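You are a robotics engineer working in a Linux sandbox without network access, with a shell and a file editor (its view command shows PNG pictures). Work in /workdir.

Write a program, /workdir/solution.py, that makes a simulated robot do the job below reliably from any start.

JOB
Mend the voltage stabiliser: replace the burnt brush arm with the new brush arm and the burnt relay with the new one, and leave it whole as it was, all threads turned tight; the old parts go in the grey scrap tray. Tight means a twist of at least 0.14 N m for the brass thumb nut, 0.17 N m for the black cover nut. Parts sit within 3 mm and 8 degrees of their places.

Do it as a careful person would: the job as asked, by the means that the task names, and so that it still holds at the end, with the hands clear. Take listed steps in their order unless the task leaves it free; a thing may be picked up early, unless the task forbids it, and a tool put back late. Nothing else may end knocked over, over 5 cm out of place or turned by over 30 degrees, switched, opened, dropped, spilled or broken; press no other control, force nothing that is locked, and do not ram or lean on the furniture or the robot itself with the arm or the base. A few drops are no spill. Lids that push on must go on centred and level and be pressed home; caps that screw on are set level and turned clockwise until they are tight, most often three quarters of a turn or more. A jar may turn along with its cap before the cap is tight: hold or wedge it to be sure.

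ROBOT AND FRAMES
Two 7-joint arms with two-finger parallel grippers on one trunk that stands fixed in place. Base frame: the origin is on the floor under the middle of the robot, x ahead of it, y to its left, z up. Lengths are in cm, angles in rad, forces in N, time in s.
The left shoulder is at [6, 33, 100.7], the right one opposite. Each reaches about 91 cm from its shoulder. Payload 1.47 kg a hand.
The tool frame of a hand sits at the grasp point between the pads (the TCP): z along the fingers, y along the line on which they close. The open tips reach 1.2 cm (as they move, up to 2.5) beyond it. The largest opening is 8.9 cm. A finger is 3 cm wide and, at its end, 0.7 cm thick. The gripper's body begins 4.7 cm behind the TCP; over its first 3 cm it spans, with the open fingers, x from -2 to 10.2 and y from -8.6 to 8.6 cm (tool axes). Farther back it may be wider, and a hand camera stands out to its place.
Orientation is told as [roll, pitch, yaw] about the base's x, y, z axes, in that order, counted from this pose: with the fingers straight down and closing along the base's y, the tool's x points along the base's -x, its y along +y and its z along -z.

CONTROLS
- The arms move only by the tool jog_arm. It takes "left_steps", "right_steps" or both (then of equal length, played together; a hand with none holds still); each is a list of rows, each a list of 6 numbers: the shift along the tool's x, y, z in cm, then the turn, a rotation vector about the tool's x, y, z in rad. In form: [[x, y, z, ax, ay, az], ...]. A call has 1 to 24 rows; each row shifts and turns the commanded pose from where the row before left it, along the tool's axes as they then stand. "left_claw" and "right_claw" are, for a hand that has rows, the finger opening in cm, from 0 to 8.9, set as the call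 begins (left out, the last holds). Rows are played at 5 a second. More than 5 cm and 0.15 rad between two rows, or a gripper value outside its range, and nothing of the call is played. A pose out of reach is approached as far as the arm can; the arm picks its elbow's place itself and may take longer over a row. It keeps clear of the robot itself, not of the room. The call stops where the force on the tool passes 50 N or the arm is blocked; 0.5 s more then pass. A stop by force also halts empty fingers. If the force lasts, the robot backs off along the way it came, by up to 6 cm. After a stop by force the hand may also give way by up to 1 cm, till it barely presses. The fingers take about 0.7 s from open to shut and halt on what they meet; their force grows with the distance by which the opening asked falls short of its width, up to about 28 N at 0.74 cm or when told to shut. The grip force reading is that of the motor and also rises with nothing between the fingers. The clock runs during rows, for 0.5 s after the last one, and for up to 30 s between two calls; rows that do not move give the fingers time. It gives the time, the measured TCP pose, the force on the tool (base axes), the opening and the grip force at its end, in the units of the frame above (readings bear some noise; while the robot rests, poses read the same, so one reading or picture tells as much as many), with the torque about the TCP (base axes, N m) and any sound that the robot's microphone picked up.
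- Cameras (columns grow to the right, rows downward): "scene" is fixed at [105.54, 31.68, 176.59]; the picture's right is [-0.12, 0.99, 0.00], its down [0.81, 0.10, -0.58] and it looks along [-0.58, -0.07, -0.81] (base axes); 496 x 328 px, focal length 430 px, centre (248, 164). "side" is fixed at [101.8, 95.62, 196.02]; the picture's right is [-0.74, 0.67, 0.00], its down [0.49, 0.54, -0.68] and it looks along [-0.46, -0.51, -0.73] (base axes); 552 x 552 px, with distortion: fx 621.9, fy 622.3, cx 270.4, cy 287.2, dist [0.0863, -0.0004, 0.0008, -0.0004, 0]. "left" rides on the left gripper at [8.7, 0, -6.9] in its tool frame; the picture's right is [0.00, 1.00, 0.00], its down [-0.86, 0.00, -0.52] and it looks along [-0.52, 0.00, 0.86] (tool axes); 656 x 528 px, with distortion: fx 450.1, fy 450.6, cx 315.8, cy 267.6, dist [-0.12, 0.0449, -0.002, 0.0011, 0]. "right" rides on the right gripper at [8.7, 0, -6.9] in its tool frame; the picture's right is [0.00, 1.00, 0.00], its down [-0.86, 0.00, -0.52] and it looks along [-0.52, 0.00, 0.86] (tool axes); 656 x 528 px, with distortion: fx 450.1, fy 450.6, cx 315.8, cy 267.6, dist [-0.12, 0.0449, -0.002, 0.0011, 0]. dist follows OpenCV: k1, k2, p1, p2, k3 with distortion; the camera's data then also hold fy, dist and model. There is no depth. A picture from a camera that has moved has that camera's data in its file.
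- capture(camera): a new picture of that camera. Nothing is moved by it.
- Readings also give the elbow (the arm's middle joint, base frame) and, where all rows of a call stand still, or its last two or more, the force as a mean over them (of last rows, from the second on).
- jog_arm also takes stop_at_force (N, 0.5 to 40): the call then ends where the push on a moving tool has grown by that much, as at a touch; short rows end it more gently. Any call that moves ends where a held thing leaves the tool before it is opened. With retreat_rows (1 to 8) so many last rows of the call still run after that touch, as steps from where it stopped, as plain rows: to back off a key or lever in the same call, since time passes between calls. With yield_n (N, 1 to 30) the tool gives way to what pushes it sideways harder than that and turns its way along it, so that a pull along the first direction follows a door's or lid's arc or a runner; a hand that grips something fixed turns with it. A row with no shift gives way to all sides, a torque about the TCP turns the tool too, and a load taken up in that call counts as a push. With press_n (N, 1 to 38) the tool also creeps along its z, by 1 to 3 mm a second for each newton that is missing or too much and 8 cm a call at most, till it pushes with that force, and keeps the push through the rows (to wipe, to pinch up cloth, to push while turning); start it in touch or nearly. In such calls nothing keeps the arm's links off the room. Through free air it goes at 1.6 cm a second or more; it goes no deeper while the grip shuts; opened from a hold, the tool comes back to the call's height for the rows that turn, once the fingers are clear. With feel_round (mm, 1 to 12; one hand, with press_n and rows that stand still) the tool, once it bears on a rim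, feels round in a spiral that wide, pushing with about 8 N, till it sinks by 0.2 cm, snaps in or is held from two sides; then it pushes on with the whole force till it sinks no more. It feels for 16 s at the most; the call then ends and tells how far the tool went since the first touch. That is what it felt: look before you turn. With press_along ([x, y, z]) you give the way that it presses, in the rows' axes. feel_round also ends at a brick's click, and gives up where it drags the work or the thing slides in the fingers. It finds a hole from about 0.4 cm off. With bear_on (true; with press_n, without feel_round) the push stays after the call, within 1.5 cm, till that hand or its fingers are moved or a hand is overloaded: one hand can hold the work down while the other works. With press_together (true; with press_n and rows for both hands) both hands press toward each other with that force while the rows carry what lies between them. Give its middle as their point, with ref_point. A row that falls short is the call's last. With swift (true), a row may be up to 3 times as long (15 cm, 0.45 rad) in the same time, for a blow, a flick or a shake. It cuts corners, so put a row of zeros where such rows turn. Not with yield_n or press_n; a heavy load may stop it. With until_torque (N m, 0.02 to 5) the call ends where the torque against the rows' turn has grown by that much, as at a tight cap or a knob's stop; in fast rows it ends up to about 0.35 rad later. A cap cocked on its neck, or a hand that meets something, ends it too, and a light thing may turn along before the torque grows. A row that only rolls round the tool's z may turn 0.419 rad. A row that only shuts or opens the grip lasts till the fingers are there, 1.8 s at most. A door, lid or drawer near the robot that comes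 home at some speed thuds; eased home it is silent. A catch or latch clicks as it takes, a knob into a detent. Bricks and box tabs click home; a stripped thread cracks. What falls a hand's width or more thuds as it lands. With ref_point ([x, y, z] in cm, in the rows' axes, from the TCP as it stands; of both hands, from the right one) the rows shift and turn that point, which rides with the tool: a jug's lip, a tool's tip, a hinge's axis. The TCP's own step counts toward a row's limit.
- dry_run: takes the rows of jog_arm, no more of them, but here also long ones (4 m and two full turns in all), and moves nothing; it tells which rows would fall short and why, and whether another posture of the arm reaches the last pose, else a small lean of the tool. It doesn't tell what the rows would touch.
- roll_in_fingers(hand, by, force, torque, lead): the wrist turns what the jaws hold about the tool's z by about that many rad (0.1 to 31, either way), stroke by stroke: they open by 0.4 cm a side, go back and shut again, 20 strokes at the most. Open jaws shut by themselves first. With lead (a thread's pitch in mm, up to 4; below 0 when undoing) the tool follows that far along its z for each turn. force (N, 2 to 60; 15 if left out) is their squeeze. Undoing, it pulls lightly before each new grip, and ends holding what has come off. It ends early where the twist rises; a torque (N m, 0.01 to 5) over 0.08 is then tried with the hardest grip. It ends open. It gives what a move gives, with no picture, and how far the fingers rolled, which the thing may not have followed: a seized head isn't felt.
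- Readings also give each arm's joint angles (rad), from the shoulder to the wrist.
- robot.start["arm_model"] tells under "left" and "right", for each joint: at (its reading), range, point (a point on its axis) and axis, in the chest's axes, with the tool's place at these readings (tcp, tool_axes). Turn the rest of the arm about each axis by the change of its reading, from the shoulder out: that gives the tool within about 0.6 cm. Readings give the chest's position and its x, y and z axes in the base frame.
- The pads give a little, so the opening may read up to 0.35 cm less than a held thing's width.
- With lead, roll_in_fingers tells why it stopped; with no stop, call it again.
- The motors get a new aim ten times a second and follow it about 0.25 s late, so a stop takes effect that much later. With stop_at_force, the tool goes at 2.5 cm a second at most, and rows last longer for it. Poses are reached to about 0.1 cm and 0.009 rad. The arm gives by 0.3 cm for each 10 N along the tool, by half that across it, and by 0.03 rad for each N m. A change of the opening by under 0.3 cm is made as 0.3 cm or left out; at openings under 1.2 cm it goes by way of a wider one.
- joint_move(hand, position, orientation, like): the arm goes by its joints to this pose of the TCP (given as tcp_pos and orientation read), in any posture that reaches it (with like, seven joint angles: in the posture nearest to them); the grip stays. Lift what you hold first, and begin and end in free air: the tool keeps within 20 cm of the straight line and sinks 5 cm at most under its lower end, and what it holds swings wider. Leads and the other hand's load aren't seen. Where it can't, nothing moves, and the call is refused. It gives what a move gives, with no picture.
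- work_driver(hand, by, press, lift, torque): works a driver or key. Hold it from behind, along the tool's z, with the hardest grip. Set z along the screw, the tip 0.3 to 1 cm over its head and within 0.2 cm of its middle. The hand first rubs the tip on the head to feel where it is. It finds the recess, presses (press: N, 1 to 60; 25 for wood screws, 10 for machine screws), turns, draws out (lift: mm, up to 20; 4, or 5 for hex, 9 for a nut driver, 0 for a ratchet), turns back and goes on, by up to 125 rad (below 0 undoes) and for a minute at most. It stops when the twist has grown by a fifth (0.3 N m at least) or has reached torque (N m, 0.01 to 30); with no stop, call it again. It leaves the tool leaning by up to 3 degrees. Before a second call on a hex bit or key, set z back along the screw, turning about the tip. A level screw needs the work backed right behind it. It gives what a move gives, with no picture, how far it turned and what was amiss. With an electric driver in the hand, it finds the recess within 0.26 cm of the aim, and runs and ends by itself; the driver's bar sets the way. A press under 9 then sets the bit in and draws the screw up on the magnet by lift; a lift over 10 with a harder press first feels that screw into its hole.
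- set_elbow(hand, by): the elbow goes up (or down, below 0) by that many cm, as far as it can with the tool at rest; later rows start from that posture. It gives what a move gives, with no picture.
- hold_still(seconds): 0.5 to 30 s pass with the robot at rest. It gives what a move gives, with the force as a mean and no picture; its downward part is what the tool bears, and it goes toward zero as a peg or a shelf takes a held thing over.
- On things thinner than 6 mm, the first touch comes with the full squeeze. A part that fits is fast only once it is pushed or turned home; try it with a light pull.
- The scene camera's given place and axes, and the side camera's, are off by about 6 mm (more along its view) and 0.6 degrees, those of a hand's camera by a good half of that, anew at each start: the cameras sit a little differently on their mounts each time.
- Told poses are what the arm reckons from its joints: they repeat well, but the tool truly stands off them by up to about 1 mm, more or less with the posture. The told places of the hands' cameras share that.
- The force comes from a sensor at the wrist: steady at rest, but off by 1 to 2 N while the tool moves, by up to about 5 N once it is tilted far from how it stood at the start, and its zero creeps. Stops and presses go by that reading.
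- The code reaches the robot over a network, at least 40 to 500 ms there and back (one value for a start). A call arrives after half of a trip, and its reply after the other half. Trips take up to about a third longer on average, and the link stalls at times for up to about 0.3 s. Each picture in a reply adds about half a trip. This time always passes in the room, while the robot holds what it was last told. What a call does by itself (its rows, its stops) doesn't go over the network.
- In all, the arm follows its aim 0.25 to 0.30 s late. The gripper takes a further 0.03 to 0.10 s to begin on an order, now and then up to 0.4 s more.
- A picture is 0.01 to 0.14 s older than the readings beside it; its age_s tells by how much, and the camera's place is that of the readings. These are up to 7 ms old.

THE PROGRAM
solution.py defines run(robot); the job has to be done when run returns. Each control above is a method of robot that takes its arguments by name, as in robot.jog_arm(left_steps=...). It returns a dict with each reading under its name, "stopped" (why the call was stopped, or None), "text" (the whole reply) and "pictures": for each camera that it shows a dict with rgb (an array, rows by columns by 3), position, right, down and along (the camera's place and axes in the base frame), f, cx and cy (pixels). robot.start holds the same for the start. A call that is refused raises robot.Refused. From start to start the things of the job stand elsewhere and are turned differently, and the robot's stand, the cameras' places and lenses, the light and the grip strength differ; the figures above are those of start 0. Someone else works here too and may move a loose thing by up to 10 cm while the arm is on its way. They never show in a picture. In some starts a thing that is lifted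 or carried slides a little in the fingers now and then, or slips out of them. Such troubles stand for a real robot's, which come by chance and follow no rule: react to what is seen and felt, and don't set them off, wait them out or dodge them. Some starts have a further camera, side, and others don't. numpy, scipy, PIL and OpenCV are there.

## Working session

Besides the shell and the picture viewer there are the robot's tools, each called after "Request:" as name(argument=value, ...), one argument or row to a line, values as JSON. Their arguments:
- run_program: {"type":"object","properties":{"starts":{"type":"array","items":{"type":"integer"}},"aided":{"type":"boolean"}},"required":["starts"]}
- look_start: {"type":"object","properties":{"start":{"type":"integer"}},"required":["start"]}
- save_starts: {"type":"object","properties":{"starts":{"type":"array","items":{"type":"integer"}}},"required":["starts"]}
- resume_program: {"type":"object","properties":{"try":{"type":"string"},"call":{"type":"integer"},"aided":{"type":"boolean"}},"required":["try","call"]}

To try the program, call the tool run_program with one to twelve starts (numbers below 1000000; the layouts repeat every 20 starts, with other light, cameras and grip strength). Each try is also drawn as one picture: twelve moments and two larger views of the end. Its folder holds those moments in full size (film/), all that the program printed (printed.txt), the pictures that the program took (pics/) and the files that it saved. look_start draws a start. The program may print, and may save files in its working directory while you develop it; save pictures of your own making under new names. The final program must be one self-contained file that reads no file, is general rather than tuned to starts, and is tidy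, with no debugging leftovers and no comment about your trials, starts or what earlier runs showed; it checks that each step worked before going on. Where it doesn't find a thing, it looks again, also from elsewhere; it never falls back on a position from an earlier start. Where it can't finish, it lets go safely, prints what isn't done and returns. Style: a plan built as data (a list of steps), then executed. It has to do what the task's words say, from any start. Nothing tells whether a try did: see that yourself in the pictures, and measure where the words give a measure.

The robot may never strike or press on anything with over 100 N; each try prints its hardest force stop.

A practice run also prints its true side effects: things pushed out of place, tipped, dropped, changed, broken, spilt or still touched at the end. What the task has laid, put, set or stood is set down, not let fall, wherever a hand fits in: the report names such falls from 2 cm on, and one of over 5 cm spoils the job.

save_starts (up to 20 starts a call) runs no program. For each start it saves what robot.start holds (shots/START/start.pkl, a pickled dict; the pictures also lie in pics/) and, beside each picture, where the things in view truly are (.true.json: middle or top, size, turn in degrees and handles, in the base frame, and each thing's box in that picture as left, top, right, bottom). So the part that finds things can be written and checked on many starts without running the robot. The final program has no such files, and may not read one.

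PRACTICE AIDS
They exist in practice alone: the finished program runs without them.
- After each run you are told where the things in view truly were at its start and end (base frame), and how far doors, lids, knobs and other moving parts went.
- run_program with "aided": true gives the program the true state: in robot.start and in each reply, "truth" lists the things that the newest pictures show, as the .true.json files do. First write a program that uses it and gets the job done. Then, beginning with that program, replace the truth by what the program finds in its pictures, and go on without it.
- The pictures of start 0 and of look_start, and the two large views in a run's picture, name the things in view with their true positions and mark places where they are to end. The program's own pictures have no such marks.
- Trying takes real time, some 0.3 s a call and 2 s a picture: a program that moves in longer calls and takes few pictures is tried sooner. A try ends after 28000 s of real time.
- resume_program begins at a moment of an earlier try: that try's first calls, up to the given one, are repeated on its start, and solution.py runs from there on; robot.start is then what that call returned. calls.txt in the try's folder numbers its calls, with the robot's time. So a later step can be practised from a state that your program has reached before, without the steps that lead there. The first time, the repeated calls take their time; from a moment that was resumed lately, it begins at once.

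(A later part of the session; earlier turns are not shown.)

```bash
cd /workdir && cat src/b_vision.py
```

```text
# ---------------------------------------------------------------- pictures


def ramp(value, low, high):
    return np.clip((value - low) / (high - low), 0, 1)


def cue_picture(name, rgb):
    """How much each pixel looks like a material, from 0 to 1."""
    r, g, b = cv2.split(rgb)
    total = r + g + b
    warm, yellow = (r - g) / (total + 40), (g - b) / (total + 40)
    if name == "red":
        return ramp(warm - 1.5 * np.maximum(yellow, 0), 0.02, 0.2)
    if name == "green":
        return ramp(np.minimum(-warm, yellow + 0.05), 0.03, 0.12)
    if name == "yellow":
        return ramp(np.minimum(yellow, 2 * warm + 0.16), 0.08, 0.16)
    if name == "brass":
        return np.maximum(cue_picture("yellow", rgb), ramp(g / g.max(), 0.93, 0.99) * ramp(yellow, 0.0, 0.03))
    if name == "brown":
        return ramp(warm + yellow, 0.11, 0.19)
    if name == "cool":
        return ramp(warm + yellow, 0.06, 0.0) * ramp(-warm, 0.1, 0.05)
    if name == "white":
        return ramp(total, 180, 360) * ramp(np.abs(warm), 0.06, 0.03) * ramp(np.abs(yellow - 0.015), 0.06, 0.035)
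    if name == "soot":
        return ramp(yellow, 0.04, 0.018) * ramp(warm, -0.005, 0.02) * ramp(warm, 0.14, 0.09) * ramp(total, 600, 350)
    if name == "wood":
        return ramp(warm + yellow, 0.02, 0.05) * ramp(warm, 0.2, 0.15) * ramp(total, 420, 340)
    raise KeyError(name)


def block(x, y, z, gap=np.inf):
    """Points on a box that is given by its three ranges: its corners, and more if they are too far apart."""
    lines = [np.linspace(r[0], r[-1], max(len(r), int(np.ptp(r) / gap) + 2)) for r in (x, y, z)]
    points = np.stack(np.meshgrid(*lines, indexing="ij"), -1).reshape(-1, 3)
    return points[((points == points[0]) | (points == points[-1])).any(1)]


def drum(x, y, z, radius, count=16):
    """Points on the rims of an upright cylinder."""
    a = np.arange(count) * 2 * np.pi / count
    return np.array([[x + radius * np.cos(t), y + radius * np.sin(t), h] for t in a for h in z])


def tip_reach(opening):
    """How far the finger tips stand beyond the TCP."""
    return float(np.interp(opening, [0, 1.3, 2.3, 3.5, 5, 7, 8.9], [2.5, 2.55, 2.56, 2.5, 2.33, 1.9, 1.25]))


def finger_blocks(opening, side):
    """Convex bodies, in tool axes, that enclose one finger and its link."""
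    tip, inner = tip_reach(opening), opening / 2
    pad = block((-1.6, 1.6), side * (inner + np.array([-0.03, 0.8])), (tip + 0.1, tip - 4.2))
    back = block((-1.6, 1.6), side * (inner + np.array([0.3, 1.5])), (tip - 1.2, tip - 4.2))
    joint = block((-1.9, 1.9), side * (inner + np.array([0.3, 2.3])), (tip - 3.3, tip - 4.2))
    link = block((-1.9, 1.9), side * (inner + np.array([0.3, 4.6])), (-4.7,))
    return pad, back, np.r_[joint, link]


class View:
    """One picture with its camera; `mount` corrects the camera's told place, and `gain` its colours."""

    def __init__(self, picture, mount=None, gain=1.0):
        self.rgb = np.minimum(np.asarray(picture["rgb"]) * gain, 255.0 * np.min(gain)).astype(np.float32)
        u, _, vt = np.linalg.svd(np.array([picture[k] for k in ("right", "down", "along")], float).T)
        self.told = Pose(picture["position"], u @ vt)
        self.focal = np.array([picture["f"], picture.get("fy", picture["f"])])
        self.centre = np.array([picture["cx"], picture["cy"]])
        self.dist = np.array(picture.get("dist", np.zeros(5)), float)
        self.mount = np.zeros(6) if mount is None else mount
        self.tool = None
        self.cues = {}
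        self.clear = np.zeros(self.rgb.shape[:2], np.uint8)
        self.clear[3:-3, 3:-3] = 1

    @property
    def camera(self):
        return self.told.nudged(self.mount)

    def hide(self, corners):
        """Leaves out the part of the picture that a convex body covers."""
        cv2.fillConvexPoly(self.clear, cv2.convexHull(self.project(corners).astype(np.int32)), 0)
        return self

    def hide_fingers(self, tool, opening):
        self.tool = tool
        for side in (-1, 1):
            for corners in finger_blocks(opening, side):
                self.hide(tool @ corners)
        return self

    def project(self, points, camera=None):
        camera = camera or self.camera
        local = (points - camera.p) @ camera.R
        depth = np.maximum(local[..., 2], 0.5)
        x, y = np.clip(local[..., 0] / depth, -1.3, 1.3), np.clip(local[..., 1] / depth, -1.3, 1.3)
        k1, k2, p1, p2, k3 = self.dist
        r2 = x * x + y * y
        gain = 1 + r2 * (k1 + r2 * (k2 + r2 * k3))
        bent = [x * gain + 2 * p1 * x * y + p2 * (r2 + 2 * x * x),
                y * gain + 2 * p2 * x * y + p1 * (r2 + 2 * y * y)]
        return np.stack(bent, -1) * self.focal + self.centre

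    def cue(self, name):
        """The picture of a material; "-name" gives its opposite."""
        if name not in self.cues:
            self.cues[name] = (1 - self.cue(name[1:]) if name[0] == "-"
                               else cue_picture(name, cv2.GaussianBlur(self.rgb, (0, 0), 0.8)))
        return self.cues[name]

    @staticmethod
    def sample(picture, pixels):
        grid = pixels.reshape(-1, 2).astype(np.float32)
        grid = np.pad(grid, ((0, 1024 - len(grid) % 1024), (0, 0))).reshape(-1, 1024, 2)
        values = cv2.remap(picture, grid, None, cv2.INTER_LINEAR, borderMode=cv2.BORDER_REPLICATE)
        values = values.reshape(-1, *picture.shape[2:])[:pixels.size // 2]
        return values.reshape(pixels.shape[:-1] + picture.shape[2:])

    def sees(self, pixels):
        return self.sample(self.clear, pixels) > 0

    def materials(self, cues, pixels):
        """For each sample (the last axis but one), how much its pixel looks like its material."""
        values = np.zeros(pixels.shape[:-1])
        for cue in set(cues) - {""}:
            values[..., cues == cue] = self.sample(self.cue(cue), pixels[..., cues == cue, :])
        return values


# ---------------------------------------------------------------- edge models


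class Samples:
    """Points on a thing, each with a tangent, the side that is outside, and a material.

    On an edge, the material is the one that lies inside ("": any contrast). A sample counts only
    while both its `facing` directions face the camera, and never behind one of the `solids`.
    """

    def __init__(self, *pieces, solids=()):
        self.pieces, self.solids = pieces, solids
        self.points, self.tangents, self.outward, self.facing, self.cue = (
            np.concatenate(column) for column in zip(*pieces))

    def shown(self, view, pose, shifts=np.zeros(3)):
        eye = pose.inverse() @ view.camera.p
        eyes = eye - shifts @ pose.R
        shown = True
        for facing in self.facing.swapaxes(0, 1):
            shown = shown & (eyes @ facing.T >= np.sum(self.points * facing, 1))
        for corners in self.solids:
            ends = (corners[[0, -1], None] - self.points) / (eye - self.points + 1e-9)
            enters, leaves = ends.min(0).max(1), ends.max(0).min(1)
            shown &= (enters > leaves) | (enters < 0.01)
        return shown


def spots(cue, points, facing=0.0, also=0.0, tangent=0.0, outward=0.0):
    points = np.array(points, float)

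    def each(v):
        return np.broadcast_to(np.array(v, float), points.shape)

    return (points, each(tangent), each(outward), np.stack([each(facing), each(also)], 1),
            np.array([cue] * len(points), object))


def line(a, b, gap):
    """Points between two ends, and their direction."""
    a, b = np.array(a, float), np.array(b, float)
    span = length(b - a)
    margin = min(0.12 / span, 0.2)
    return a + np.linspace(margin, 1 - margin, max(3, int(span / gap)))[:, None] * (b - a), (b - a) / span


def spokes(count, offset=0.5):
    """Level unit vectors all round."""
    a = (np.arange(count) + offset) * 2 * np.pi / count
    return np.c_[np.cos(a), np.sin(a), 0 * a]


def edge(a, b, outward, cue="", facing=0.0, gap=0.2):
    points, tangent = line(a, b, gap)
    return spots(cue, points, facing, 0.0, tangent, outward)


def rectangle(x, y, z, cue="", facing=0, gap=0.2, corner=0.0):
    """A level rectangle; with `facing` 1 only its near sides count, with -1 its far sides."""
    (x0, x1), (y0, y1) = x, y
    sides = [((x0 + corner, y0), (x1 - corner, y0), (0, -1, 0)), ((x0 + corner, y1), (x1 - corner, y1), (0, 1, 0)),
             ((x0, y0 + corner), (x0, y1 - corner), (-1, 0, 0)), ((x1, y0 + corner), (x1, y1 - corner), (1, 0, 0))]
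    return [edge((*a, z), (*b, z), out, cue, facing * np.array(out), gap) for a, b, out in sides]


def circle(x, y, z, radius, cue="", facing=0, count=32):
    """A level circle; with `facing` 1 only its near half counts, with -1 its far half."""
    out = spokes(count)
    return spots(cue, [x, y, z] + radius * out, facing * out, 0.0, np.cross(UP, out), out)


def on_face(normal, *pieces):
    """The same samples, counting only while a face is turned towards the camera."""
    return [(p, t, o, np.stack([f[:, 0], np.broadcast_to(normal, p.shape)], 1), c) for p, t, o, f, c in pieces]


def ridge(points, tangent, one, other, cue, sharp=True):
    """Samples where two faces meet: an outline while only one is in view, and a crease while both are."""
    pieces = [spots(cue, points, s * one, -s * other, tangent, one + other) for s in (1, -1)]
    return pieces + [spots("", points, one, other, tangent, one + other)] * sharp


def box_ridges(ranges, cue, gap):
    pieces, axes = [], np.eye(3)
    for along, i, j in ((0, 1, 2), (1, 2, 0), (2, 0, 1)):
        for a, b in ((0, 0), (0, 1), (1, 0), (1, 1)):
            ends = [ranges[i][a] * axes[i] + ranges[j][b] * axes[j] + t * axes[along] for t in ranges[along]]
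            pieces += ridge(*line(*ends, gap), (2 * a - 1) * axes[i], (2 * b - 1) * axes[j], cue)
    return pieces


def drum_ridges(radius, height, cue, count):
    out = spokes(count)
    pieces = ridge(radius * out, np.cross(UP, out), -UP, out, cue)
    pieces += ridge(radius * out + height * UP, np.cross(UP, out), UP, out, cue)
    for z in line(0 * UP, height * UP, 6.0 / count)[0]:
        pieces += ridge(radius * out + z, UP, spokes(count, 0), spokes(count, 1), cue, False)
    return pieces


def halo(pieces, inside, outside):
    """Marks of a material just inside the outline that some ridges make, and of its absence outside."""
    marks = []
    for points, tangents, outward, facing, cue in pieces:
        if cue[0]:
            outward = outward / np.linalg.norm(outward, axis=1)[:, None]
            marks += [(points - inside * outward, tangents, outward, facing, cue),
                      (points + outside * outward, tangents, outward, facing, "-" + cue)]
    return marks


def trace(view, edges, pose, reach):
    """Looks across each visible edge sample for the edge in the picture.

    Gives the samples' indices, the pixels found, the normals and the edges' strengths.
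    """
    pixels = view.project(pose @ edges.points)
    index = np.flatnonzero(edges.shown(view, pose) & view.sees(pixels))
    if not len(index):
        return index, np.zeros((0, 2)), np.zeros((0, 2)), np.zeros(0)
    points, pixels, cues = edges.points[index], pixels[index], edges.cue[index]
    along = view.project(pose @ (points + 0.05 * edges.tangents[index])) - pixels
    along /= np.linalg.norm(along, axis=1)[:, None] + 1e-9
    normals = along[:, ::-1] * [1, -1]
    outside = view.project(pose @ (points + 0.05 * edges.outward[index])) - pixels
    normals *= np.where(np.sum(normals * outside, 1) < 0, -1, 1)[:, None]
    offsets = np.arange(-reach - 2, reach + 2.01, 0.5)
    grid = pixels[:, None] + offsets[:, None] * normals[:, None]
    colours = sum(view.sample(view.rgb, grid + k * along[:, None]) for k in (-1.3, 0, 1.3)) / 3
    colours = gaussian_filter1d(colours, 1.2, axis=1)
    slope = np.linalg.norm(colours[:, 2:] - colours[:, :-2], axis=2)
    strength = slope / (np.linalg.norm(colours[:, 1:-1], axis=2) + 60)
    material = np.pad(view.materials(cues, grid.swapaxes(0, 1)).T, ((0, 0), (3, 3)), mode="edge")
    merit = np.minimum(strength, 0.1) + 0.1 * strength
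    merit *= np.clip(0.25 + 1.5 * (material[:, :-8] - material[:, 8:]), 0, 1)
    peak = np.zeros_like(slope, bool)
    peak[:, 1:-1] = (slope[:, 1:-1] > slope[:, :-2]) & (slope[:, 1:-1] >= slope[:, 2:])
    inner = offsets[1:-1]
    merit *= peak * (np.abs(inner) <= reach) * view.sees(grid[:, 1:-1]) / (1 + (inner / reach) ** 2)
    best = np.clip(merit.argmax(1), 1, len(inner) - 2)
    rows = np.arange(len(index))
    before, top, after = (slope[rows, best + k] for k in (-1, 0, 1))
    shift = inner[best] + 0.25 * np.clip((before - after) / np.minimum(before - 2 * top + after, -1e-6), -1, 1)
    weight = ramp(strength[rows, best], 0.008, 0.04) * (merit[rows, best] > 0)
    return index, pixels + shift[:, None] * normals, normals, weight


def fit(views, edges, pose, free=(0, 1, 5), reaches=(8, 5, 3, 2), axes=None, calibrate=False):
    """Moves an edge model onto the edges in the views.

    `free` lists the shifts (0 to 2) and turns (3 to 5) that may change, along the base's axes or
    the given ones. With `calibrate` the views' camera mount is corrected along with it.
    Gives the pose, how well edges support it (from 0 to 1, mostly by its least certain direction),
    and the share of the samples that is visible.
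    """
    free = list(free)
    axes = np.eye(3) if axes is None else axes
    count = len(free) + 6 * calibrate
    scale = np.where(np.r_[free, np.arange(6 * calibrate)] < 3, 1.0, 0.1)

    def moved(x):
        step = np.zeros(6)
        step[free] = x[:len(free)]
        return Pose(pose.p + axes @ step[:3], rot(axes @ step[3:]) @ pose.R)

    def misses(x):
        thing, gaps = moved(x), []
        for view, (index, found, normals, _) in zip(views, traces):
            camera = view.told.nudged(view.mount + (x[-6:] if calibrate else 0))
            gaps.append(np.sum(normals * (view.project(thing @ edges.points[index], camera) - found), 1))
        return np.concatenate(gaps)

    for reach in reaches:
        traces = [trace(view, edges, pose, reach) for view in views]
        strength = np.concatenate([t[3] for t in traces])
        if strength.sum() < 6:
            return pose, 0.0, 0.0
        base = misses(np.zeros(count))
        J = np.array([(misses(step) - base) / 1e-3 for step in np.diag(scale) * 1e-3]).T
        x = np.zeros(count)
        for spread in np.geomspace(reach, max(0.5, reach / 6), 6):
            weight = strength / (1 + ((base + J @ x) / spread) ** 2) ** 2
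            x = -np.linalg.solve(J.T @ (J * weight[:, None]) + 2.0 * np.eye(count), J.T @ (weight * base))
        pose = moved(x * scale)
        if calibrate:
            views[0].mount += (x * scale)[-6:]
    hits = np.minimum(2 * strength, 1) * (np.abs(base + J @ x) < 1.2)
    J = J[:, [k for k, axis in enumerate(free) if k < 2 or axis == 5]]
    total = J.T @ J
    total += 0.01 * np.diag(np.diag(total)) + 1e-6 * np.eye(len(total))
    total[:2, :2] += 0.004 * np.trace(total[:2, :2]) * np.eye(2)
    weakest = np.linalg.eigvals(np.linalg.solve(total, J.T @ (J * hits[:, None]))).real.min()
    visible = len(hits) / sum(edges.shown(view, pose).sum() for view in views)
    return pose, 0.7 * weakest + 0.3 * hits.mean(), visible


def likeness(view, marks, pose, shifts=np.zeros((1, 3)), seen=0.0):
    """How well the materials match a thing at a pose and at shifts of it, from -1 to 1."""
    shown = marks.shown(view, pose, shifts)
    used = shown.any(0)
    shown, cues = shown[:, used], marks.cue[used]
    pixels = view.project(pose @ marks.points[used] + shifts[:, None])
    counted = view.sees(pixels) & shown
    values = (2 * view.materials(cues, pixels) - 1) * counted
    scores = [(values[:, g].sum(1) + 0.2) / (np.maximum(counted[:, g].sum(1), seen * shown[:, g].sum(1)) + 0.5)
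              for g in (cues == cue for cue in sorted(set(cues)))]
    return (np.mean(scores, 0) + np.min(scores, 0)) / 2


def best_two(values):
    """The mean of the two highest values along the first axis: a thing may be hidden in the other views."""
    return np.sort(values, 0)[-2:].mean(0)


def search(views, shape, places, turns, keep):
    """The likeliest poses of a thing, with its origin at one of the places and turned in one of the ways."""
    found = []
    for pose in turns:
        score = best_two([likeness(view, shape.marks, pose, places, 0.8) for view in views])
        found += [(score[k], pose.shifted(places[k])) for k in np.argsort(-score)[:max(8, 60 // len(turns))]]
    chosen = []
    for score, pose in sorted(found, key=lambda f: -f[0]):
        if score > 0 and all(pose.away(c) > shape.size / 4 or length(rotvec(c.R.T @ pose.R)) > 0.3 for c in chosen):
            chosen.append(pose)
        if len(chosen) == keep:
            break
    return chosen


def headings(shape, pose):
    """A pose turned about the vertical in small steps, as far as that makes the thing look different."""
    period = shape.period if abs(pose.R[2, 2]) > 0.99 else np.pi if shape.period == 0 else 2 * np.pi
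    return [pose.turned(yaw) for yaw in np.arange(0, max(period, 0.1) - 0.01, np.pi / 18)]


def ends_swapped(shape, pose, axis=UP):
    """A thing after half a turn about an axis through its middle."""
    R = rot(np.pi * axis) @ pose.R
    return Pose(pose @ shape.middle - R @ shape.middle, R)


def match(views, shape, starts, free=(0, 1, 5), slack=0.3, seen=0.3, axes=None, alike=(-0.6, 0.2)):
    """The best fit from some starting poses that are off by about `slack`, with its grade from 0 to 1.

    The grade drops where less than the share `seen` of the thing is in the pictures, and over the
    range `alike` of its likeness.
    """
    best = (None, 0.0)
    for start in starts:
        spins = shape.period == 0 and abs(start.R[2, 2]) > 0.9
        reach = np.clip(slack * views[0].focal[0] / length(views[0].camera.p - start.p), 3, 24)
        pose, share, visible = fit(views, shape.edges, start, [axis for axis in free if axis != 5 or not spins],
                                   np.geomspace(reach, 2, 5).round(), axes)
        looks = best_two([likeness(view, shape.marks, pose)[0] for view in views])
        grade = share * min(visible / seen, 1) * ramp(looks, *alike)
        if grade > best[1] and abs(pose.p[2] - start.p[2]) < max(1.5 * slack, 1):
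            best = (pose, grade)
    return best


def around(pose, by):
    """A pose and four others beside it."""
    return [pose.shifted([x, y, 0]) for x, y in ((0, 0), (by, 0), (-by, 0), (0, by), (0, -by))]


def lattice(span, step, heights=(0.0,)):
    steps = np.arange(-int(span / step), int(span / step) + 1) * step
    return np.stack(np.meshgrid(steps, steps, heights), -1).reshape(-1, 3)


def spot(view, shape, seed, span, free=(0, 1, 5), avoid=()):
    """The best fit of a thing that stands like a seed and within a span of it, away from the poses to avoid."""
    shifts = lattice(span, shape.size / 9)
    shifts = shifts[view.sees(view.project(seed.p + shifts)) | (np.linalg.norm(shifts, axis=1) < 2 * shape.size)]
    starts = search([view], shape, shifts, headings(shape, seed), 6)
    starts += [ends_swapped(shape, start) for start in starts[:3] if shape.period > np.pi]
    starts = [start for start in starts if all(start.away(p) > 1.5 for p in avoid)]
    pose, _ = match([view], shape, starts, free, shape.size / 6, 0.7, alike=(-0.2, 0.5))
    starts = around(pose, shape.size / 12) if pose else []
    return match([view], shape, starts, free, shape.size / 12, 0.7, alike=(-0.2, 0.5))


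def blobs(views, shape, places, keep=10):
    """Those of some places at which the views show a patch of a part's material and of about its size."""
    scores = []
    for view in views:
        pixels = view.project(places)
        radius = 0.5 * view.focal[0] / length(view.camera.p - places.mean(0))
        cue = view.cue(shape.cue)
        patch = cv2.GaussianBlur(cue, (0, 0), radius) - 0.8 * cv2.GaussianBlur(cue, (0, 0), 4 * radius)
        scores.append(view.sample(patch, pixels) * view.sees(pixels))
    score, chosen = best_two(scores), []
    while len(chosen) < keep and score.max() > 0.08:
        chosen.append(places[score.argmax()])
        score[np.linalg.norm(places - chosen[-1], axis=1) < 1.6] = 0
    return chosen


def hunt(views, shape, places):
    """The best fit of a part that lies on any of its sides, with its middle near one of the places."""
    near = lattice(0.8, 0.4, (-0.5, 0, 0.5))
    places = [blob + near for blob in blobs(views, shape, places)]
    if not places:
        return None, 0.0
    turns = [Pose(-pose.R @ shape.middle, pose.R) for R in shape.rests for pose in headings(shape, Pose(0 * UP, R))]
    starts = search(views, shape, np.concatenate(places), turns, 12)
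    pose, _ = match(views, shape, starts, range(6), 0.45, 0.6, alike=(-0.2, 0.5))
    return refit(views, shape, pose) if pose else (None, 0.0)


def refit(views, shape, pose):
    """The best fit near a pose, with the part's ends and faces also tried the other way round."""
    others = [ends_swapped(shape, pose, axis) for axis in pose.R.T] if shape.period else []
    return match(views, shape, around(pose, 0.2) + others, range(6), 0.3, 0.6, alike=(-0.2, 0.5))


def finger_gain(view):
    """The gain for each colour that brings the fingers in a hand's view to a neutral dark grey."""
    fingers = cv2.erode(1 - view.clear, np.ones((35, 35), np.uint8)) > 0
    pixels = view.rgb[fingers]
    return 39 / pixels[pixels.sum(1) <= np.percentile(pixels.sum(1), 70)].mean(0)


def room_view(picture):
    """A view of a fixed camera, balanced on the floor and walls."""
    pixels = np.asarray(picture["rgb"], float).reshape(-1, 3)
    grey = pixels[(np.ptp(pixels, axis=1) < 0.2 * pixels.max(1)) & (pixels.max(1) > np.median(pixels.max(1)))]
    return View(picture, gain=[166, 166, 176] / grey.mean(0) if len(grey) else 1.0)
```

```bash
cd /workdir && cat dev/spy.py dev/build.py dev/lg.sh dev/sub.py
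```

```text
# ================= development wrapper
import pickle as _pk, base64 as _b64, sys as _sys, types as _types, time as _time, traceback as _tb
np.set_printoptions(precision=2, suppress=True, linewidth=200)
_mod = _types.ModuleType("solmod"); _sys.modules["solmod"] = _mod
for _c in (Pose, Linkage, Hand, Bench, Job, Samples, Grip, Shape, Relief):
    _c.__module__ = "solmod"; _c.__qualname__ = _c.__name__; setattr(_mod, _c.__name__, _c)
_L = open("log.txt", "w", buffering=1)
_S = dict(n=0, t=0, truth={}, job=None, views=[], cpu=_time.process_time())
def _sp(p): return "None" if p is None else f"({p.p[0]:.2f},{p.p[1]:.2f},{p.p[2]:.2f} y{np.degrees(p.yaw):.1f} t{np.degrees(p.tilt):.1f})"
def _log(*a): _print(*a, file=_L)
class _Spy:
    def __init__(s, robot): s.r = robot; s.start = robot.start; s.Refused = robot.Refused
    def __getattr__(s, name):
        f = getattr(s.r, name)
        def call(**kw):
            cpu = _time.process_time() - _S["cpu"]
            if cpu > 1.5: _log(f"     cpu {cpu:.1f}")
            try: rep = f(**kw)
            except s.r.Refused as e:
                _log(f"  #{_S['n']} {name} REFUSED {e}"); raise
            _S["n"] += 1; _S["t"] = rep.get("time", _S["t"])
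            h = kw.get("hand") or ("right" if "right_steps" in kw else "left")
            a = {k.replace(h + "_", ""): (f"{len(v)}:{np.round(np.sum(v, 0), 2).tolist()}".replace(" ", "").replace("0.0,", "0,").replace("-0,", "0,") if k.endswith("steps") else np.round(v, 2).tolist() if isinstance(v, (list, float)) else v) for k, v in kw.items() if k not in ("like", "orientation", "position", "hand")}
            out = ""
            if h + "_tcp_pos" in rep:
                g = lambda k: str(rep.get(h + "_" + k)).replace(" ", "")
                out = f"{h[0]} p{g('tcp_pos')} F{g('mean force') if h + '_mean force' in rep else g('contact_force')} Tz{rep[h + '_wrist_torque'][2]} w{g('width')} q3,7={rep[h + '_joint angles'][2]},{rep[h + '_joint angles'][6]}"
            extra = " | ".join(l for l in rep.get("text", "").split("\n") if l and not l.startswith(("left_", "right_", "chest", "time", "left joints", "right joints"))) if name != "capture" else ""
            who = [fr.name for fr in _tb.extract_stack()[-7:-1] if fr.name not in ("_run_code", "_run_module_as_main", "_pr", "jog", "follow", "arrive", "call", "<listcomp>", "run", "attempt", "<module>")][-2:]
            _log(f"  #{_S['n']} t{_S['t']} {'>'.join(who)} {name if name != 'jog_arm' else ''} {' '.join(f'{k}={v}' for k, v in a.items())} -> {out} {'STOP' if rep.get('stopped') else ''} {extra[:260]}")
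            if name == "capture":
                pic = rep["pictures"][kw["camera"]]; job = _S["job"]
                hand = getattr(job, kw["camera"], None)
                _S["views"].append(dict(n=_S["n"], cam=kw["camera"], pic={k: v for k, v in pic.items() if k != "rgb"}, opening=hand and hand.opening, gain=hand and hand.gain, mount=hand and hand.mount.copy(),
                    lens=hand and (LENS.p, LENS.R), at={k: (p.p, p.R) for k, p in job.at.items()}, held=job.held, grasp=job.grasp and (job.grasp.p, job.grasp.R), truth=rep.get("truth"), level=job.level, fitted=set(job.fitted)))
                for t in rep.get("truth") or []:
                    if "centre" in t and t["name"].split()[-1] in ("nut", "arm", "relay", "cover", "stabiliser", "tray"):
                        key = t["name"]; val = (*t["centre"], t["yaw"], t["tilt"]); old = _S["truth"].setdefault(key, [])
                        if val not in old[-3:]: old.append(val); _log("       TRUE", key, *val)
            _S["cpu"] = _time.process_time()
            return rep
        return call
_match = match
def match(views, shape, starts, *a, **k):
    pose, grade = _match(views, shape, starts, *a, **k)
    name = [n for n, s in SHAPES.items() if s is shape]
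    _log(f"     match {name[0] if name else '?'} n{len(starts)} {_sp(starts[0]) if starts else ''} -> {_sp(pose)} mid{(pose @ shape.middle).round(2).tolist() if pose else ''} g{grade:.2f}")
    return pose, grade
_check = Job.check_grasp
def _cg(self, view):
    old, seen = self.grasp, self.outline; now = seen and self.held_outline(view, seen); m = SHAPES[self.held].middle
    _check(self, view)
    _log("     GRASP", self.held, seen and (seen @ m - old @ m).round(2), now and (now @ m - seen @ m).round(2), now and np.degrees(rotvec(now.R @ seen.R.T)[1]).round(1), "CHANGED" if self.grasp is not old else "")
Job.check_grasp = _cg
_proud = Job.proud
def _pr(self, name):
    v = _proud(self, name); _log("     PROUD", name, round(v, 2)); return v
Job.proud = _pr
_print = print
def print(*a, **k):
    if k: return _print(*a, **k)
    _print("PRINT", *a, file=_L); _print(*a)
def _hook(job, index, step):
    _S["job"] = job
    _log(f"STEP {index} {step} call {_S['n']} t{_S['t']} level {job.level:.2f} mount {np.round(job.left.mount, 4).tolist()}")
    r = job.robot
    job.robot = job.left.robot = job.right.robot = None
    open(f"ck{index:02d}_{_S['n']}.pkl", "wb").write(_pk.dumps((index, _S["n"], job)))
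    job.robot = job.left.robot = job.right.robot = r
    _pk.dump(_S["views"], open("views.pkl", "wb"))
def _init(self, *a):
    Exception.__init__(self, *a)
    _log("TROUBLE", *a, "@", ">".join(fr.name for fr in _tb.extract_stack()[-7:-1])); _print(f"T#{_S['n']}", *a)
Trouble.__init__ = _init
def run(robot):
    spy = _Spy(robot); first = 0; step = ('extra',)
    if CHECKPOINT:
        first, _S["n"], job = _pk.loads(_b64.b64decode(CHECKPOINT))
        job.robot = job.left.robot = job.right.robot = spy
        for o, d in ((job, dict(outline=None, doubts=0)), (job.left, dict(aim=None)), (job.right, dict(aim=None))): o.__dict__.update({**d, **o.__dict__})
        first = FIRST if FIRST is not None else first
    else:
        job = Job(spy)
    try:
        _S['job'] = job
        if 'before' in globals(): before(job)
        for index, step in list(enumerate(PLAN))[first:LAST]:
            _hook(job, index, step)
            trouble = attempt(job, *step)
            if trouble:
                print("GAVE UP", index, step, trouble); attempt(job, "recover"); attempt(job, "withdraw"); break
        else:
            _hook(job, len(PLAN) if LAST is None else LAST, "end")
            if "extra" in globals(): extra(job)
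    except Exception as e:
        _log(_tb.format_exc()); _print("FAILED", step, repr(e)[:200])
    _pk.dump(_S["views"], open("views.pkl", "wb"))
    spy.hold_still(seconds=0.5)
    _print("calls", _S["n"], "time", _S["t"])
import sys,glob,base64,argparse
a=argparse.ArgumentParser(); a.add_argument('--final',action='store_true'); a.add_argument('--ck'); a.add_argument('--first',type=int); a.add_argument('--last',type=int); a.add_argument('--extra'); a.add_argument('-v',action='store_true')
a=a.parse_args()
s=''.join(open(f).read() for f in sorted(glob.glob('/workdir/src/?_*.py')))
if not a.final:
    ck=''
    if a.ck:
        run,i=a.ck.split(':'); f=glob.glob(f'/workdir/runs/{run}*/ck{int(i):02d}_*.pkl')[0]; ck=base64.b64encode(open(f,'rb').read()).decode(); print(f)
    s+=f'\nCHECKPOINT={ck!r}\nFIRST={a.first}\nLAST={a.last}\nVERBOSE={a.v}\n'+open('/workdir/dev/spy.py').read()
    if a.extra: s+=open(a.extra).read()
compile(s,'solution.py','exec')
open('/workdir/solution.py','w').write(s)
#!/bin/sh
# lg.sh RUN FROM TO : compact log between call numbers
awk -v a=$2 -v b=$3 '/^  #[0-9]+ /{n=substr($1,2)+0} n>=a&&n<=b' /workdir/runs/$1*/log.txt | grep -v "capture" | sed 's/ q3,7=[-0-9.]*,/ q/; s/steps=//; s/stop_at_force/saf/; s/stopped in row [0-9]* ([a-z]* hand)://; s/; the commanded pose is now the measured one//; s/the force on the tool.*//; s/-> l /> /; s/  */ /g; s/ mount .*//; s/0,0,0,0,0,0.0/0/; s/,0,0,-\?0.0\]/]/' | cut -c1-${4:-200}
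def sub(f,a,b):
    f=f if '/' in f else __import__('glob').glob(f'/workdir/src/{f}*.py')[0]
    s=open(f).read(); assert s.count(a)==1,(f,s.count(a),a); open(f,'w').write(s.replace(a,b))
```

```bash
cd /workdir && grep -n "STEP\|TROUBLE\|GRASP\|PROUD" runs/029*/log.txt | cut -c1-150; sh dev/lg.sh 029 445 490 190
```

```text
1:STEP 13 ('plug_in', 'new relay') call 428 t0 level 75.92 mount [0.4374, -0.0735, -0.6637, 0.0022, -0.0036, -0.0029]
44:     GRASP new relay [-0.22 -0.    0.23] [ 0.06  0.   -0.06] -0.6 
77:     PROUD new relay 0.07
78:STEP 14 ('put_on', 'cover') call 478 t925.8 level 75.92 mount [0.4374, -0.0735, -0.6637, 0.0022, -0.0036, -0.0029]
110:     GRASP cover [-0.   -0.    0.01] [ 0. -0.  0.] -0.0 
118:STEP 15 ('screw_on', 'first cover nut') call 504 t967.4 level 75.92 mount [0.4374, -0.0735, -0.6637, 0.0022, -0.0036, -0.0029]
147:     GRASP first cover nut None None None 
215:     PROUD first cover nut -0.01
216:STEP 16 ('screw_on', 'second cover nut') call 587 t1129.8 level 75.92 mount [0.4374, -0.0735, -0.6637, 0.0022, -0.0036, -0.0029]
248:     GRASP second cover nut None None None 
314:     PROUD second cover nut 0.02
315:STEP 17 ('put_back',) call 670 t1291.8 level 75.92 mount [0.4374, -0.0735, -0.6637, 0.0022, -0.0036, -0.0029]
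316:STEP 18 ('withdraw',) call 670 t1291.8 level 75.92 mount [0.4374, -0.0735, -0.6637, 0.0022, -0.0036, -0.0029]
320:STEP 19 end call 673 t1299.2 level 75.92 mount [0.4374, -0.0735, -0.6637, 0.0022, -0.0036, -0.0029]
 #445 t855.6 descend>travel 2:[-0.29,-0.05,2.57] > p[55.56,11.34,87.44] F[0.4,0.1,-0.4] Tz0.02 w2.08 q-1.464 
 #446 t857.4 descend>feel 5:[-0.29,-0.06,2.19] saf=7 > p[55.65,11.31,85.24] F[0.5,0.0,-0.4] Tz0.03 w2.08 q-1.491 
 TRUE new relay 55.6 10.9 82.8 -91.0 0
 match new relay n4 (55.70,11.20,81.23 y-90.7 t2.9) -> (55.70,11.17,81.30 y-90.7 t2.3) mid[55.7, 11.23, 82.95] g0.72
 match new relay n4 (55.70,11.20,81.23 y-90.7 t2.9) -> (55.70,11.17,81.30 y-90.7 t2.3) mid[55.7, 11.23, 82.95] g0.72
 GRASP new relay [-0.22 -0. 0.23] [ 0.06 0. -0.06] -0.6 
 match chassis n5 (56.56,15.93,75.92 y-91.0 t0.0) -> (56.50,16.00,75.92 y-90.6 t0.0) mid[56.5, 16.0, 76.34] g0.56
 #448 t859.3 present>move 3:[-0.24,0.05,0.94,0,-0.01,-0.0] > p[55.62,11.4,84.3] F[0.3,0.6,-0.5] Tz0.02 w2.08 q-1.506 
 #449 t860.7 present>weigh 3:[0] > p[55.63,11.4,84.32] F[0.23,0.39,-0.47] Tz0.02 w2.08 q-1.506 
 #450 t863.3 plug_in>feel 14:[-0.2,0.03,1.33,0.01,0,-0.0] saf=3 > p[55.69,11.41,83.71] F[1.1,0.3,-0.4] Tz0.01 w2.08 q-1.513 STOP 
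 #451 t880.7 plug_in>press 2:[0] press_n=8 press_along=[-0.13, -0.0, 0.99] feel_round=4 > p[55.46,11.48,83.54] F[-0.01,1.22,7.13] Tz-0.04 w2.08 q-1.52 the left tool went since the first touc
 #452 t882.2 plug_in>ease_off 4:[0.04,-0.01,-0.26] > p[55.44,11.48,83.55] F[13.76,-4.7,-0.9] Tz-0.06 w2.08 q-1.52 
 #453 t883.6 bear>weigh 3:[0] > p[55.43,11.48,83.55] F[13.73,-4.64,-0.96] Tz-0.06 w2.08 q-1.52 
 #454 t885.2 plug_in>bear 4:[-0.03,0.01,0.2] > p[55.43,11.48,83.55] F[12.29,-4.08,2.49] Tz-0.05 w2.08 q-1.52 
 #455 t886.7 plug_in>bear 4:[-0.04,0.04,0.19] > p[55.44,11.49,83.55] F[10.5,-3.41,6.18] Tz-0.05 w2.08 q-1.52 
 #456 t888.3 plug_in>bear 4:[-0.05,0.09,0.19] > p[55.42,11.49,83.55] F[10.38,-3.22,9.04] Tz-0.05 w2.08 q-1.522 
 #457 t889.9 plug_in>bear 4:[-0.06,0.08,0.19] > p[55.41,11.5,83.55] F[10.6,-3.12,11.56] Tz-0.06 w2.08 q-1.522 
 #458 t891.5 plug_in>bear 4:[-0.05,0.07,0.19] > p[55.41,11.49,83.54] F[11.16,-3.17,13.9] Tz-0.05 w2.08 q-1.52 
 #459 t893.0 plug_in>bear 4:[-0.06,0.06,0.19] > p[55.41,11.48,83.55] F[10.89,-2.97,16.76] Tz-0.06 w2.08 q-1.522 
 #460 t894.7 plug_in>bear 4:[-0.07,0.06,0.19] > p[55.44,11.49,83.53] F[9.82,-3.61,19.79] Tz-0.04 w2.08 q-1.524 
 #461 t896.3 plug_in>bear 4:[-0.05,0.11,0.19] > p[55.42,11.5,83.53] F[11.03,-3.9,21.91] Tz-0.06 w2.08 q-1.525 
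 #462 t897.9 plug_in>bear 4:[-0.03,0.07,0.19] > p[55.4,11.47,83.42] F[11.59,-4.15,22.16] Tz-0.04 w2.08 q-1.52 
 #463 t899.4 plug_in>bear 4:[-0.05,0.04,0.19] > p[55.43,11.48,83.38] F[11.46,-3.78,25.18] Tz-0.03 w2.08 q-1.524 
 #464 t901.0 plug_in>bear 4:[-0.05,0.06,0.19] > p[55.43,11.5,83.35] F[10.0,-3.15,28.08] Tz-0.03 w2.08 q-1.524 
 #465 t902.6 plug_in>bear 4:[-0.05,0.1,0.19] > p[55.4,11.5,83.35] F[11.41,-3.42,30.4] Tz-0.08 w2.08 q-1.525 
 #466 t904.2 plug_in>bear 4:[-0.05,0.04,0.19] > p[55.4,11.49,83.31] F[10.94,-3.28,31.8] Tz-0.05 w2.08 q-1.522 
 #467 t905.8 plug_in>bear 4:[-0.06,0.06,0.19] > p[55.42,11.47,83.02] F[14.28,-5.52,28.64] Tz-0.05 w2.08 q-1.525 heard: snap
 #468 t907.4 plug_in>bear 4:[-0.02,-0.01,0.2] > p[55.46,11.47,83.01] F[13.15,-4.73,32.43] Tz-0.03 w2.08 q-1.525 
 #469 t909.0 plug_in>bear 4:[-0.03,0.04,0.2] > p[55.47,11.47,83.0] F[12.85,-3.55,35.63] Tz-0.04 w2.08 q-1.524 
 #470 t910.1 plug_in>relax 2:[0.66,-0.92,-2.57,0.03,0.01,-0.0] > p[55.36,11.48,83.0] F[12.2,-3.5,-0.3] Tz-0.1 w2.08 q-1.515 
 #471 t911.8 let_go>claw 1:[0] claw=3.2 > p[55.35,11.48,82.99] F[0.57,0.36,-0.05] Tz0.02 w3.19 q-1.515 
 #472 t913.6 travel>move 5:[0.77,-0.12,-5.34] > p[54.83,11.68,88.04] F[0.4,0.6,-0.4] Tz0.03 w3.19 q-1.436 
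 #473 t914.8 travel>move 2:[0.24,-0.52,-0.32,0.02,0.01,0.01] > p[55.42,11.47,88.4] F[0.3,0.4,-0.5] Tz0.02 w3.19 q-1.45 
 #474 t916.2 descend>travel 3:[0.53,-0.21,-1.07,-0.02,-0.14,-0.02] claw=0.0 > p[55.59,11.12,89.47] F[0.3,0.1,-0.4] Tz0.01 w0.0 q-1.285 
 #475 t918.2 descend>feel 6:[0.03,0,2.66] saf=7 > p[55.56,11.09,86.86] F[0.5,0.2,-0.4] Tz0.02 w0.0 q-1.307 
 #476 t921.2 touch>feel 19:[-0.01,-0.05,3.65,0.01,0,0.0] saf=3 > p[55.66,11.11,85.07] F[0.5,0.2,0.5] Tz0.01 w0.0 q-1.312 STOP 
 #477 t922.4 touch>move 2:[0,0,-0.5] > p[55.58,11.09,85.54] F[0.3,0.2,-0.4] Tz0.0 w0.0 q-1.309 
 #478 t925.8 touch>feel 15:[-0.02,-0.08,0.87] saf=3 > p[55.72,11.08,85.08] F[0.3,0.3,0.5] Tz0.0 w0.0 q-1.312 STOP 
 PROUD new relay 0.07
STEP 14 ('put_on', 'cover') call 478 t925.8 level 75.92
 #479 t927.6 travel>move 5:[0,0,-4.93] > p[55.63,11.08,90.0] F[0.6,0.2,-0.5] Tz0.0 w0.0 q-1.278 
 #480 t929.3 look_at>travel 4:[-4.82,-0.68,-4.92,0,0,0.06] claw=7.0 > p[56.55,15.83,94.91] F[0.3,0.4,-0.2] Tz0.01 w6.99 q-1.396 
 TRUE voltage stabiliser 56.4 15.9 81.1 -92.0 0
 TRUE new brush arm 56.8 16.9 81.8 -92.0 0
 TRUE new relay 55.4 11.1 80.6 -91.0 1
 TRUE brass thumb nut 56.8 18.5 83.3 -136.0 0
 match chassis n5 (56.50,16.00,75.92 y-90.6 t0.0) -> (56.44,16.05,75.92 y-91.6 t0.0) mid[56.44, 16.05, 76.34] g0.70
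 #482 t932.8 look_at>travel 11:[-25.76,-2.53,0.84,0,0,-0.42] claw=7.0 > p[55.93,41.93,94.17] F[0.5,0.1,-0.2] Tz0.01 w6.99 q-1.503 
 match cover n5 (55.99,42.00,75.12 y89.0 t0.0) -> (55.99,42.03,75.12 y89.0 t0.0) mid[55.99, 42.03, 86.02] g0.98
 #484 t934.9 descend>travel 4:[0.01,-0.01,2.52,0,0,0.37] claw=3.4 > p[55.93,41.92,91.57] F[0.3,0.3,0.0] Tz0.01 w3.4 q-1.881 
 #485 t936.1 descend>feel 2:[0,-0.01,0.93] saf=7 > p[56.05,41.9,90.67] F[0.2,0.4,0.1] Tz0.01 w3.4 q-1.888 
 match cover n5 (55.99,42.03,75.12 y89.0 t0.0) -> (55.99,42.07,75.12 y89.0 t0.0) mid[55.99, 42.07, 86.02] g0.94
 #487 t937.7 reach>move 2:[-0.02,0.07,0] > p[55.89,41.9,90.67] F[0.3,0.4,0.1] Tz0.0 w3.4 q-1.887 
 #488 t940.1 reach>feel 8:[-0.02,-0.08,2.84] saf=6 > p[55.97,41.9,87.89] F[0.3,0.4,0.1] Tz0.0 w3.4 q-1.913 
 #489 t941.5 shut_on>claw 1:[0] claw=0.0 > p[55.95,41.89,87.88] F[0.11,0.36,0.19] Tz-0.13 w1.41 q-1.913 
 TRUE red steel cover 56.0 41.9 81.6 -91.0 0
 match cover n4 (55.99,42.04,75.13 y89.0 t0.0) -> (55.99,42.03,75.12 y89.0 t0.1) mid[55.99, 42.05, 86.02] g0.92
```

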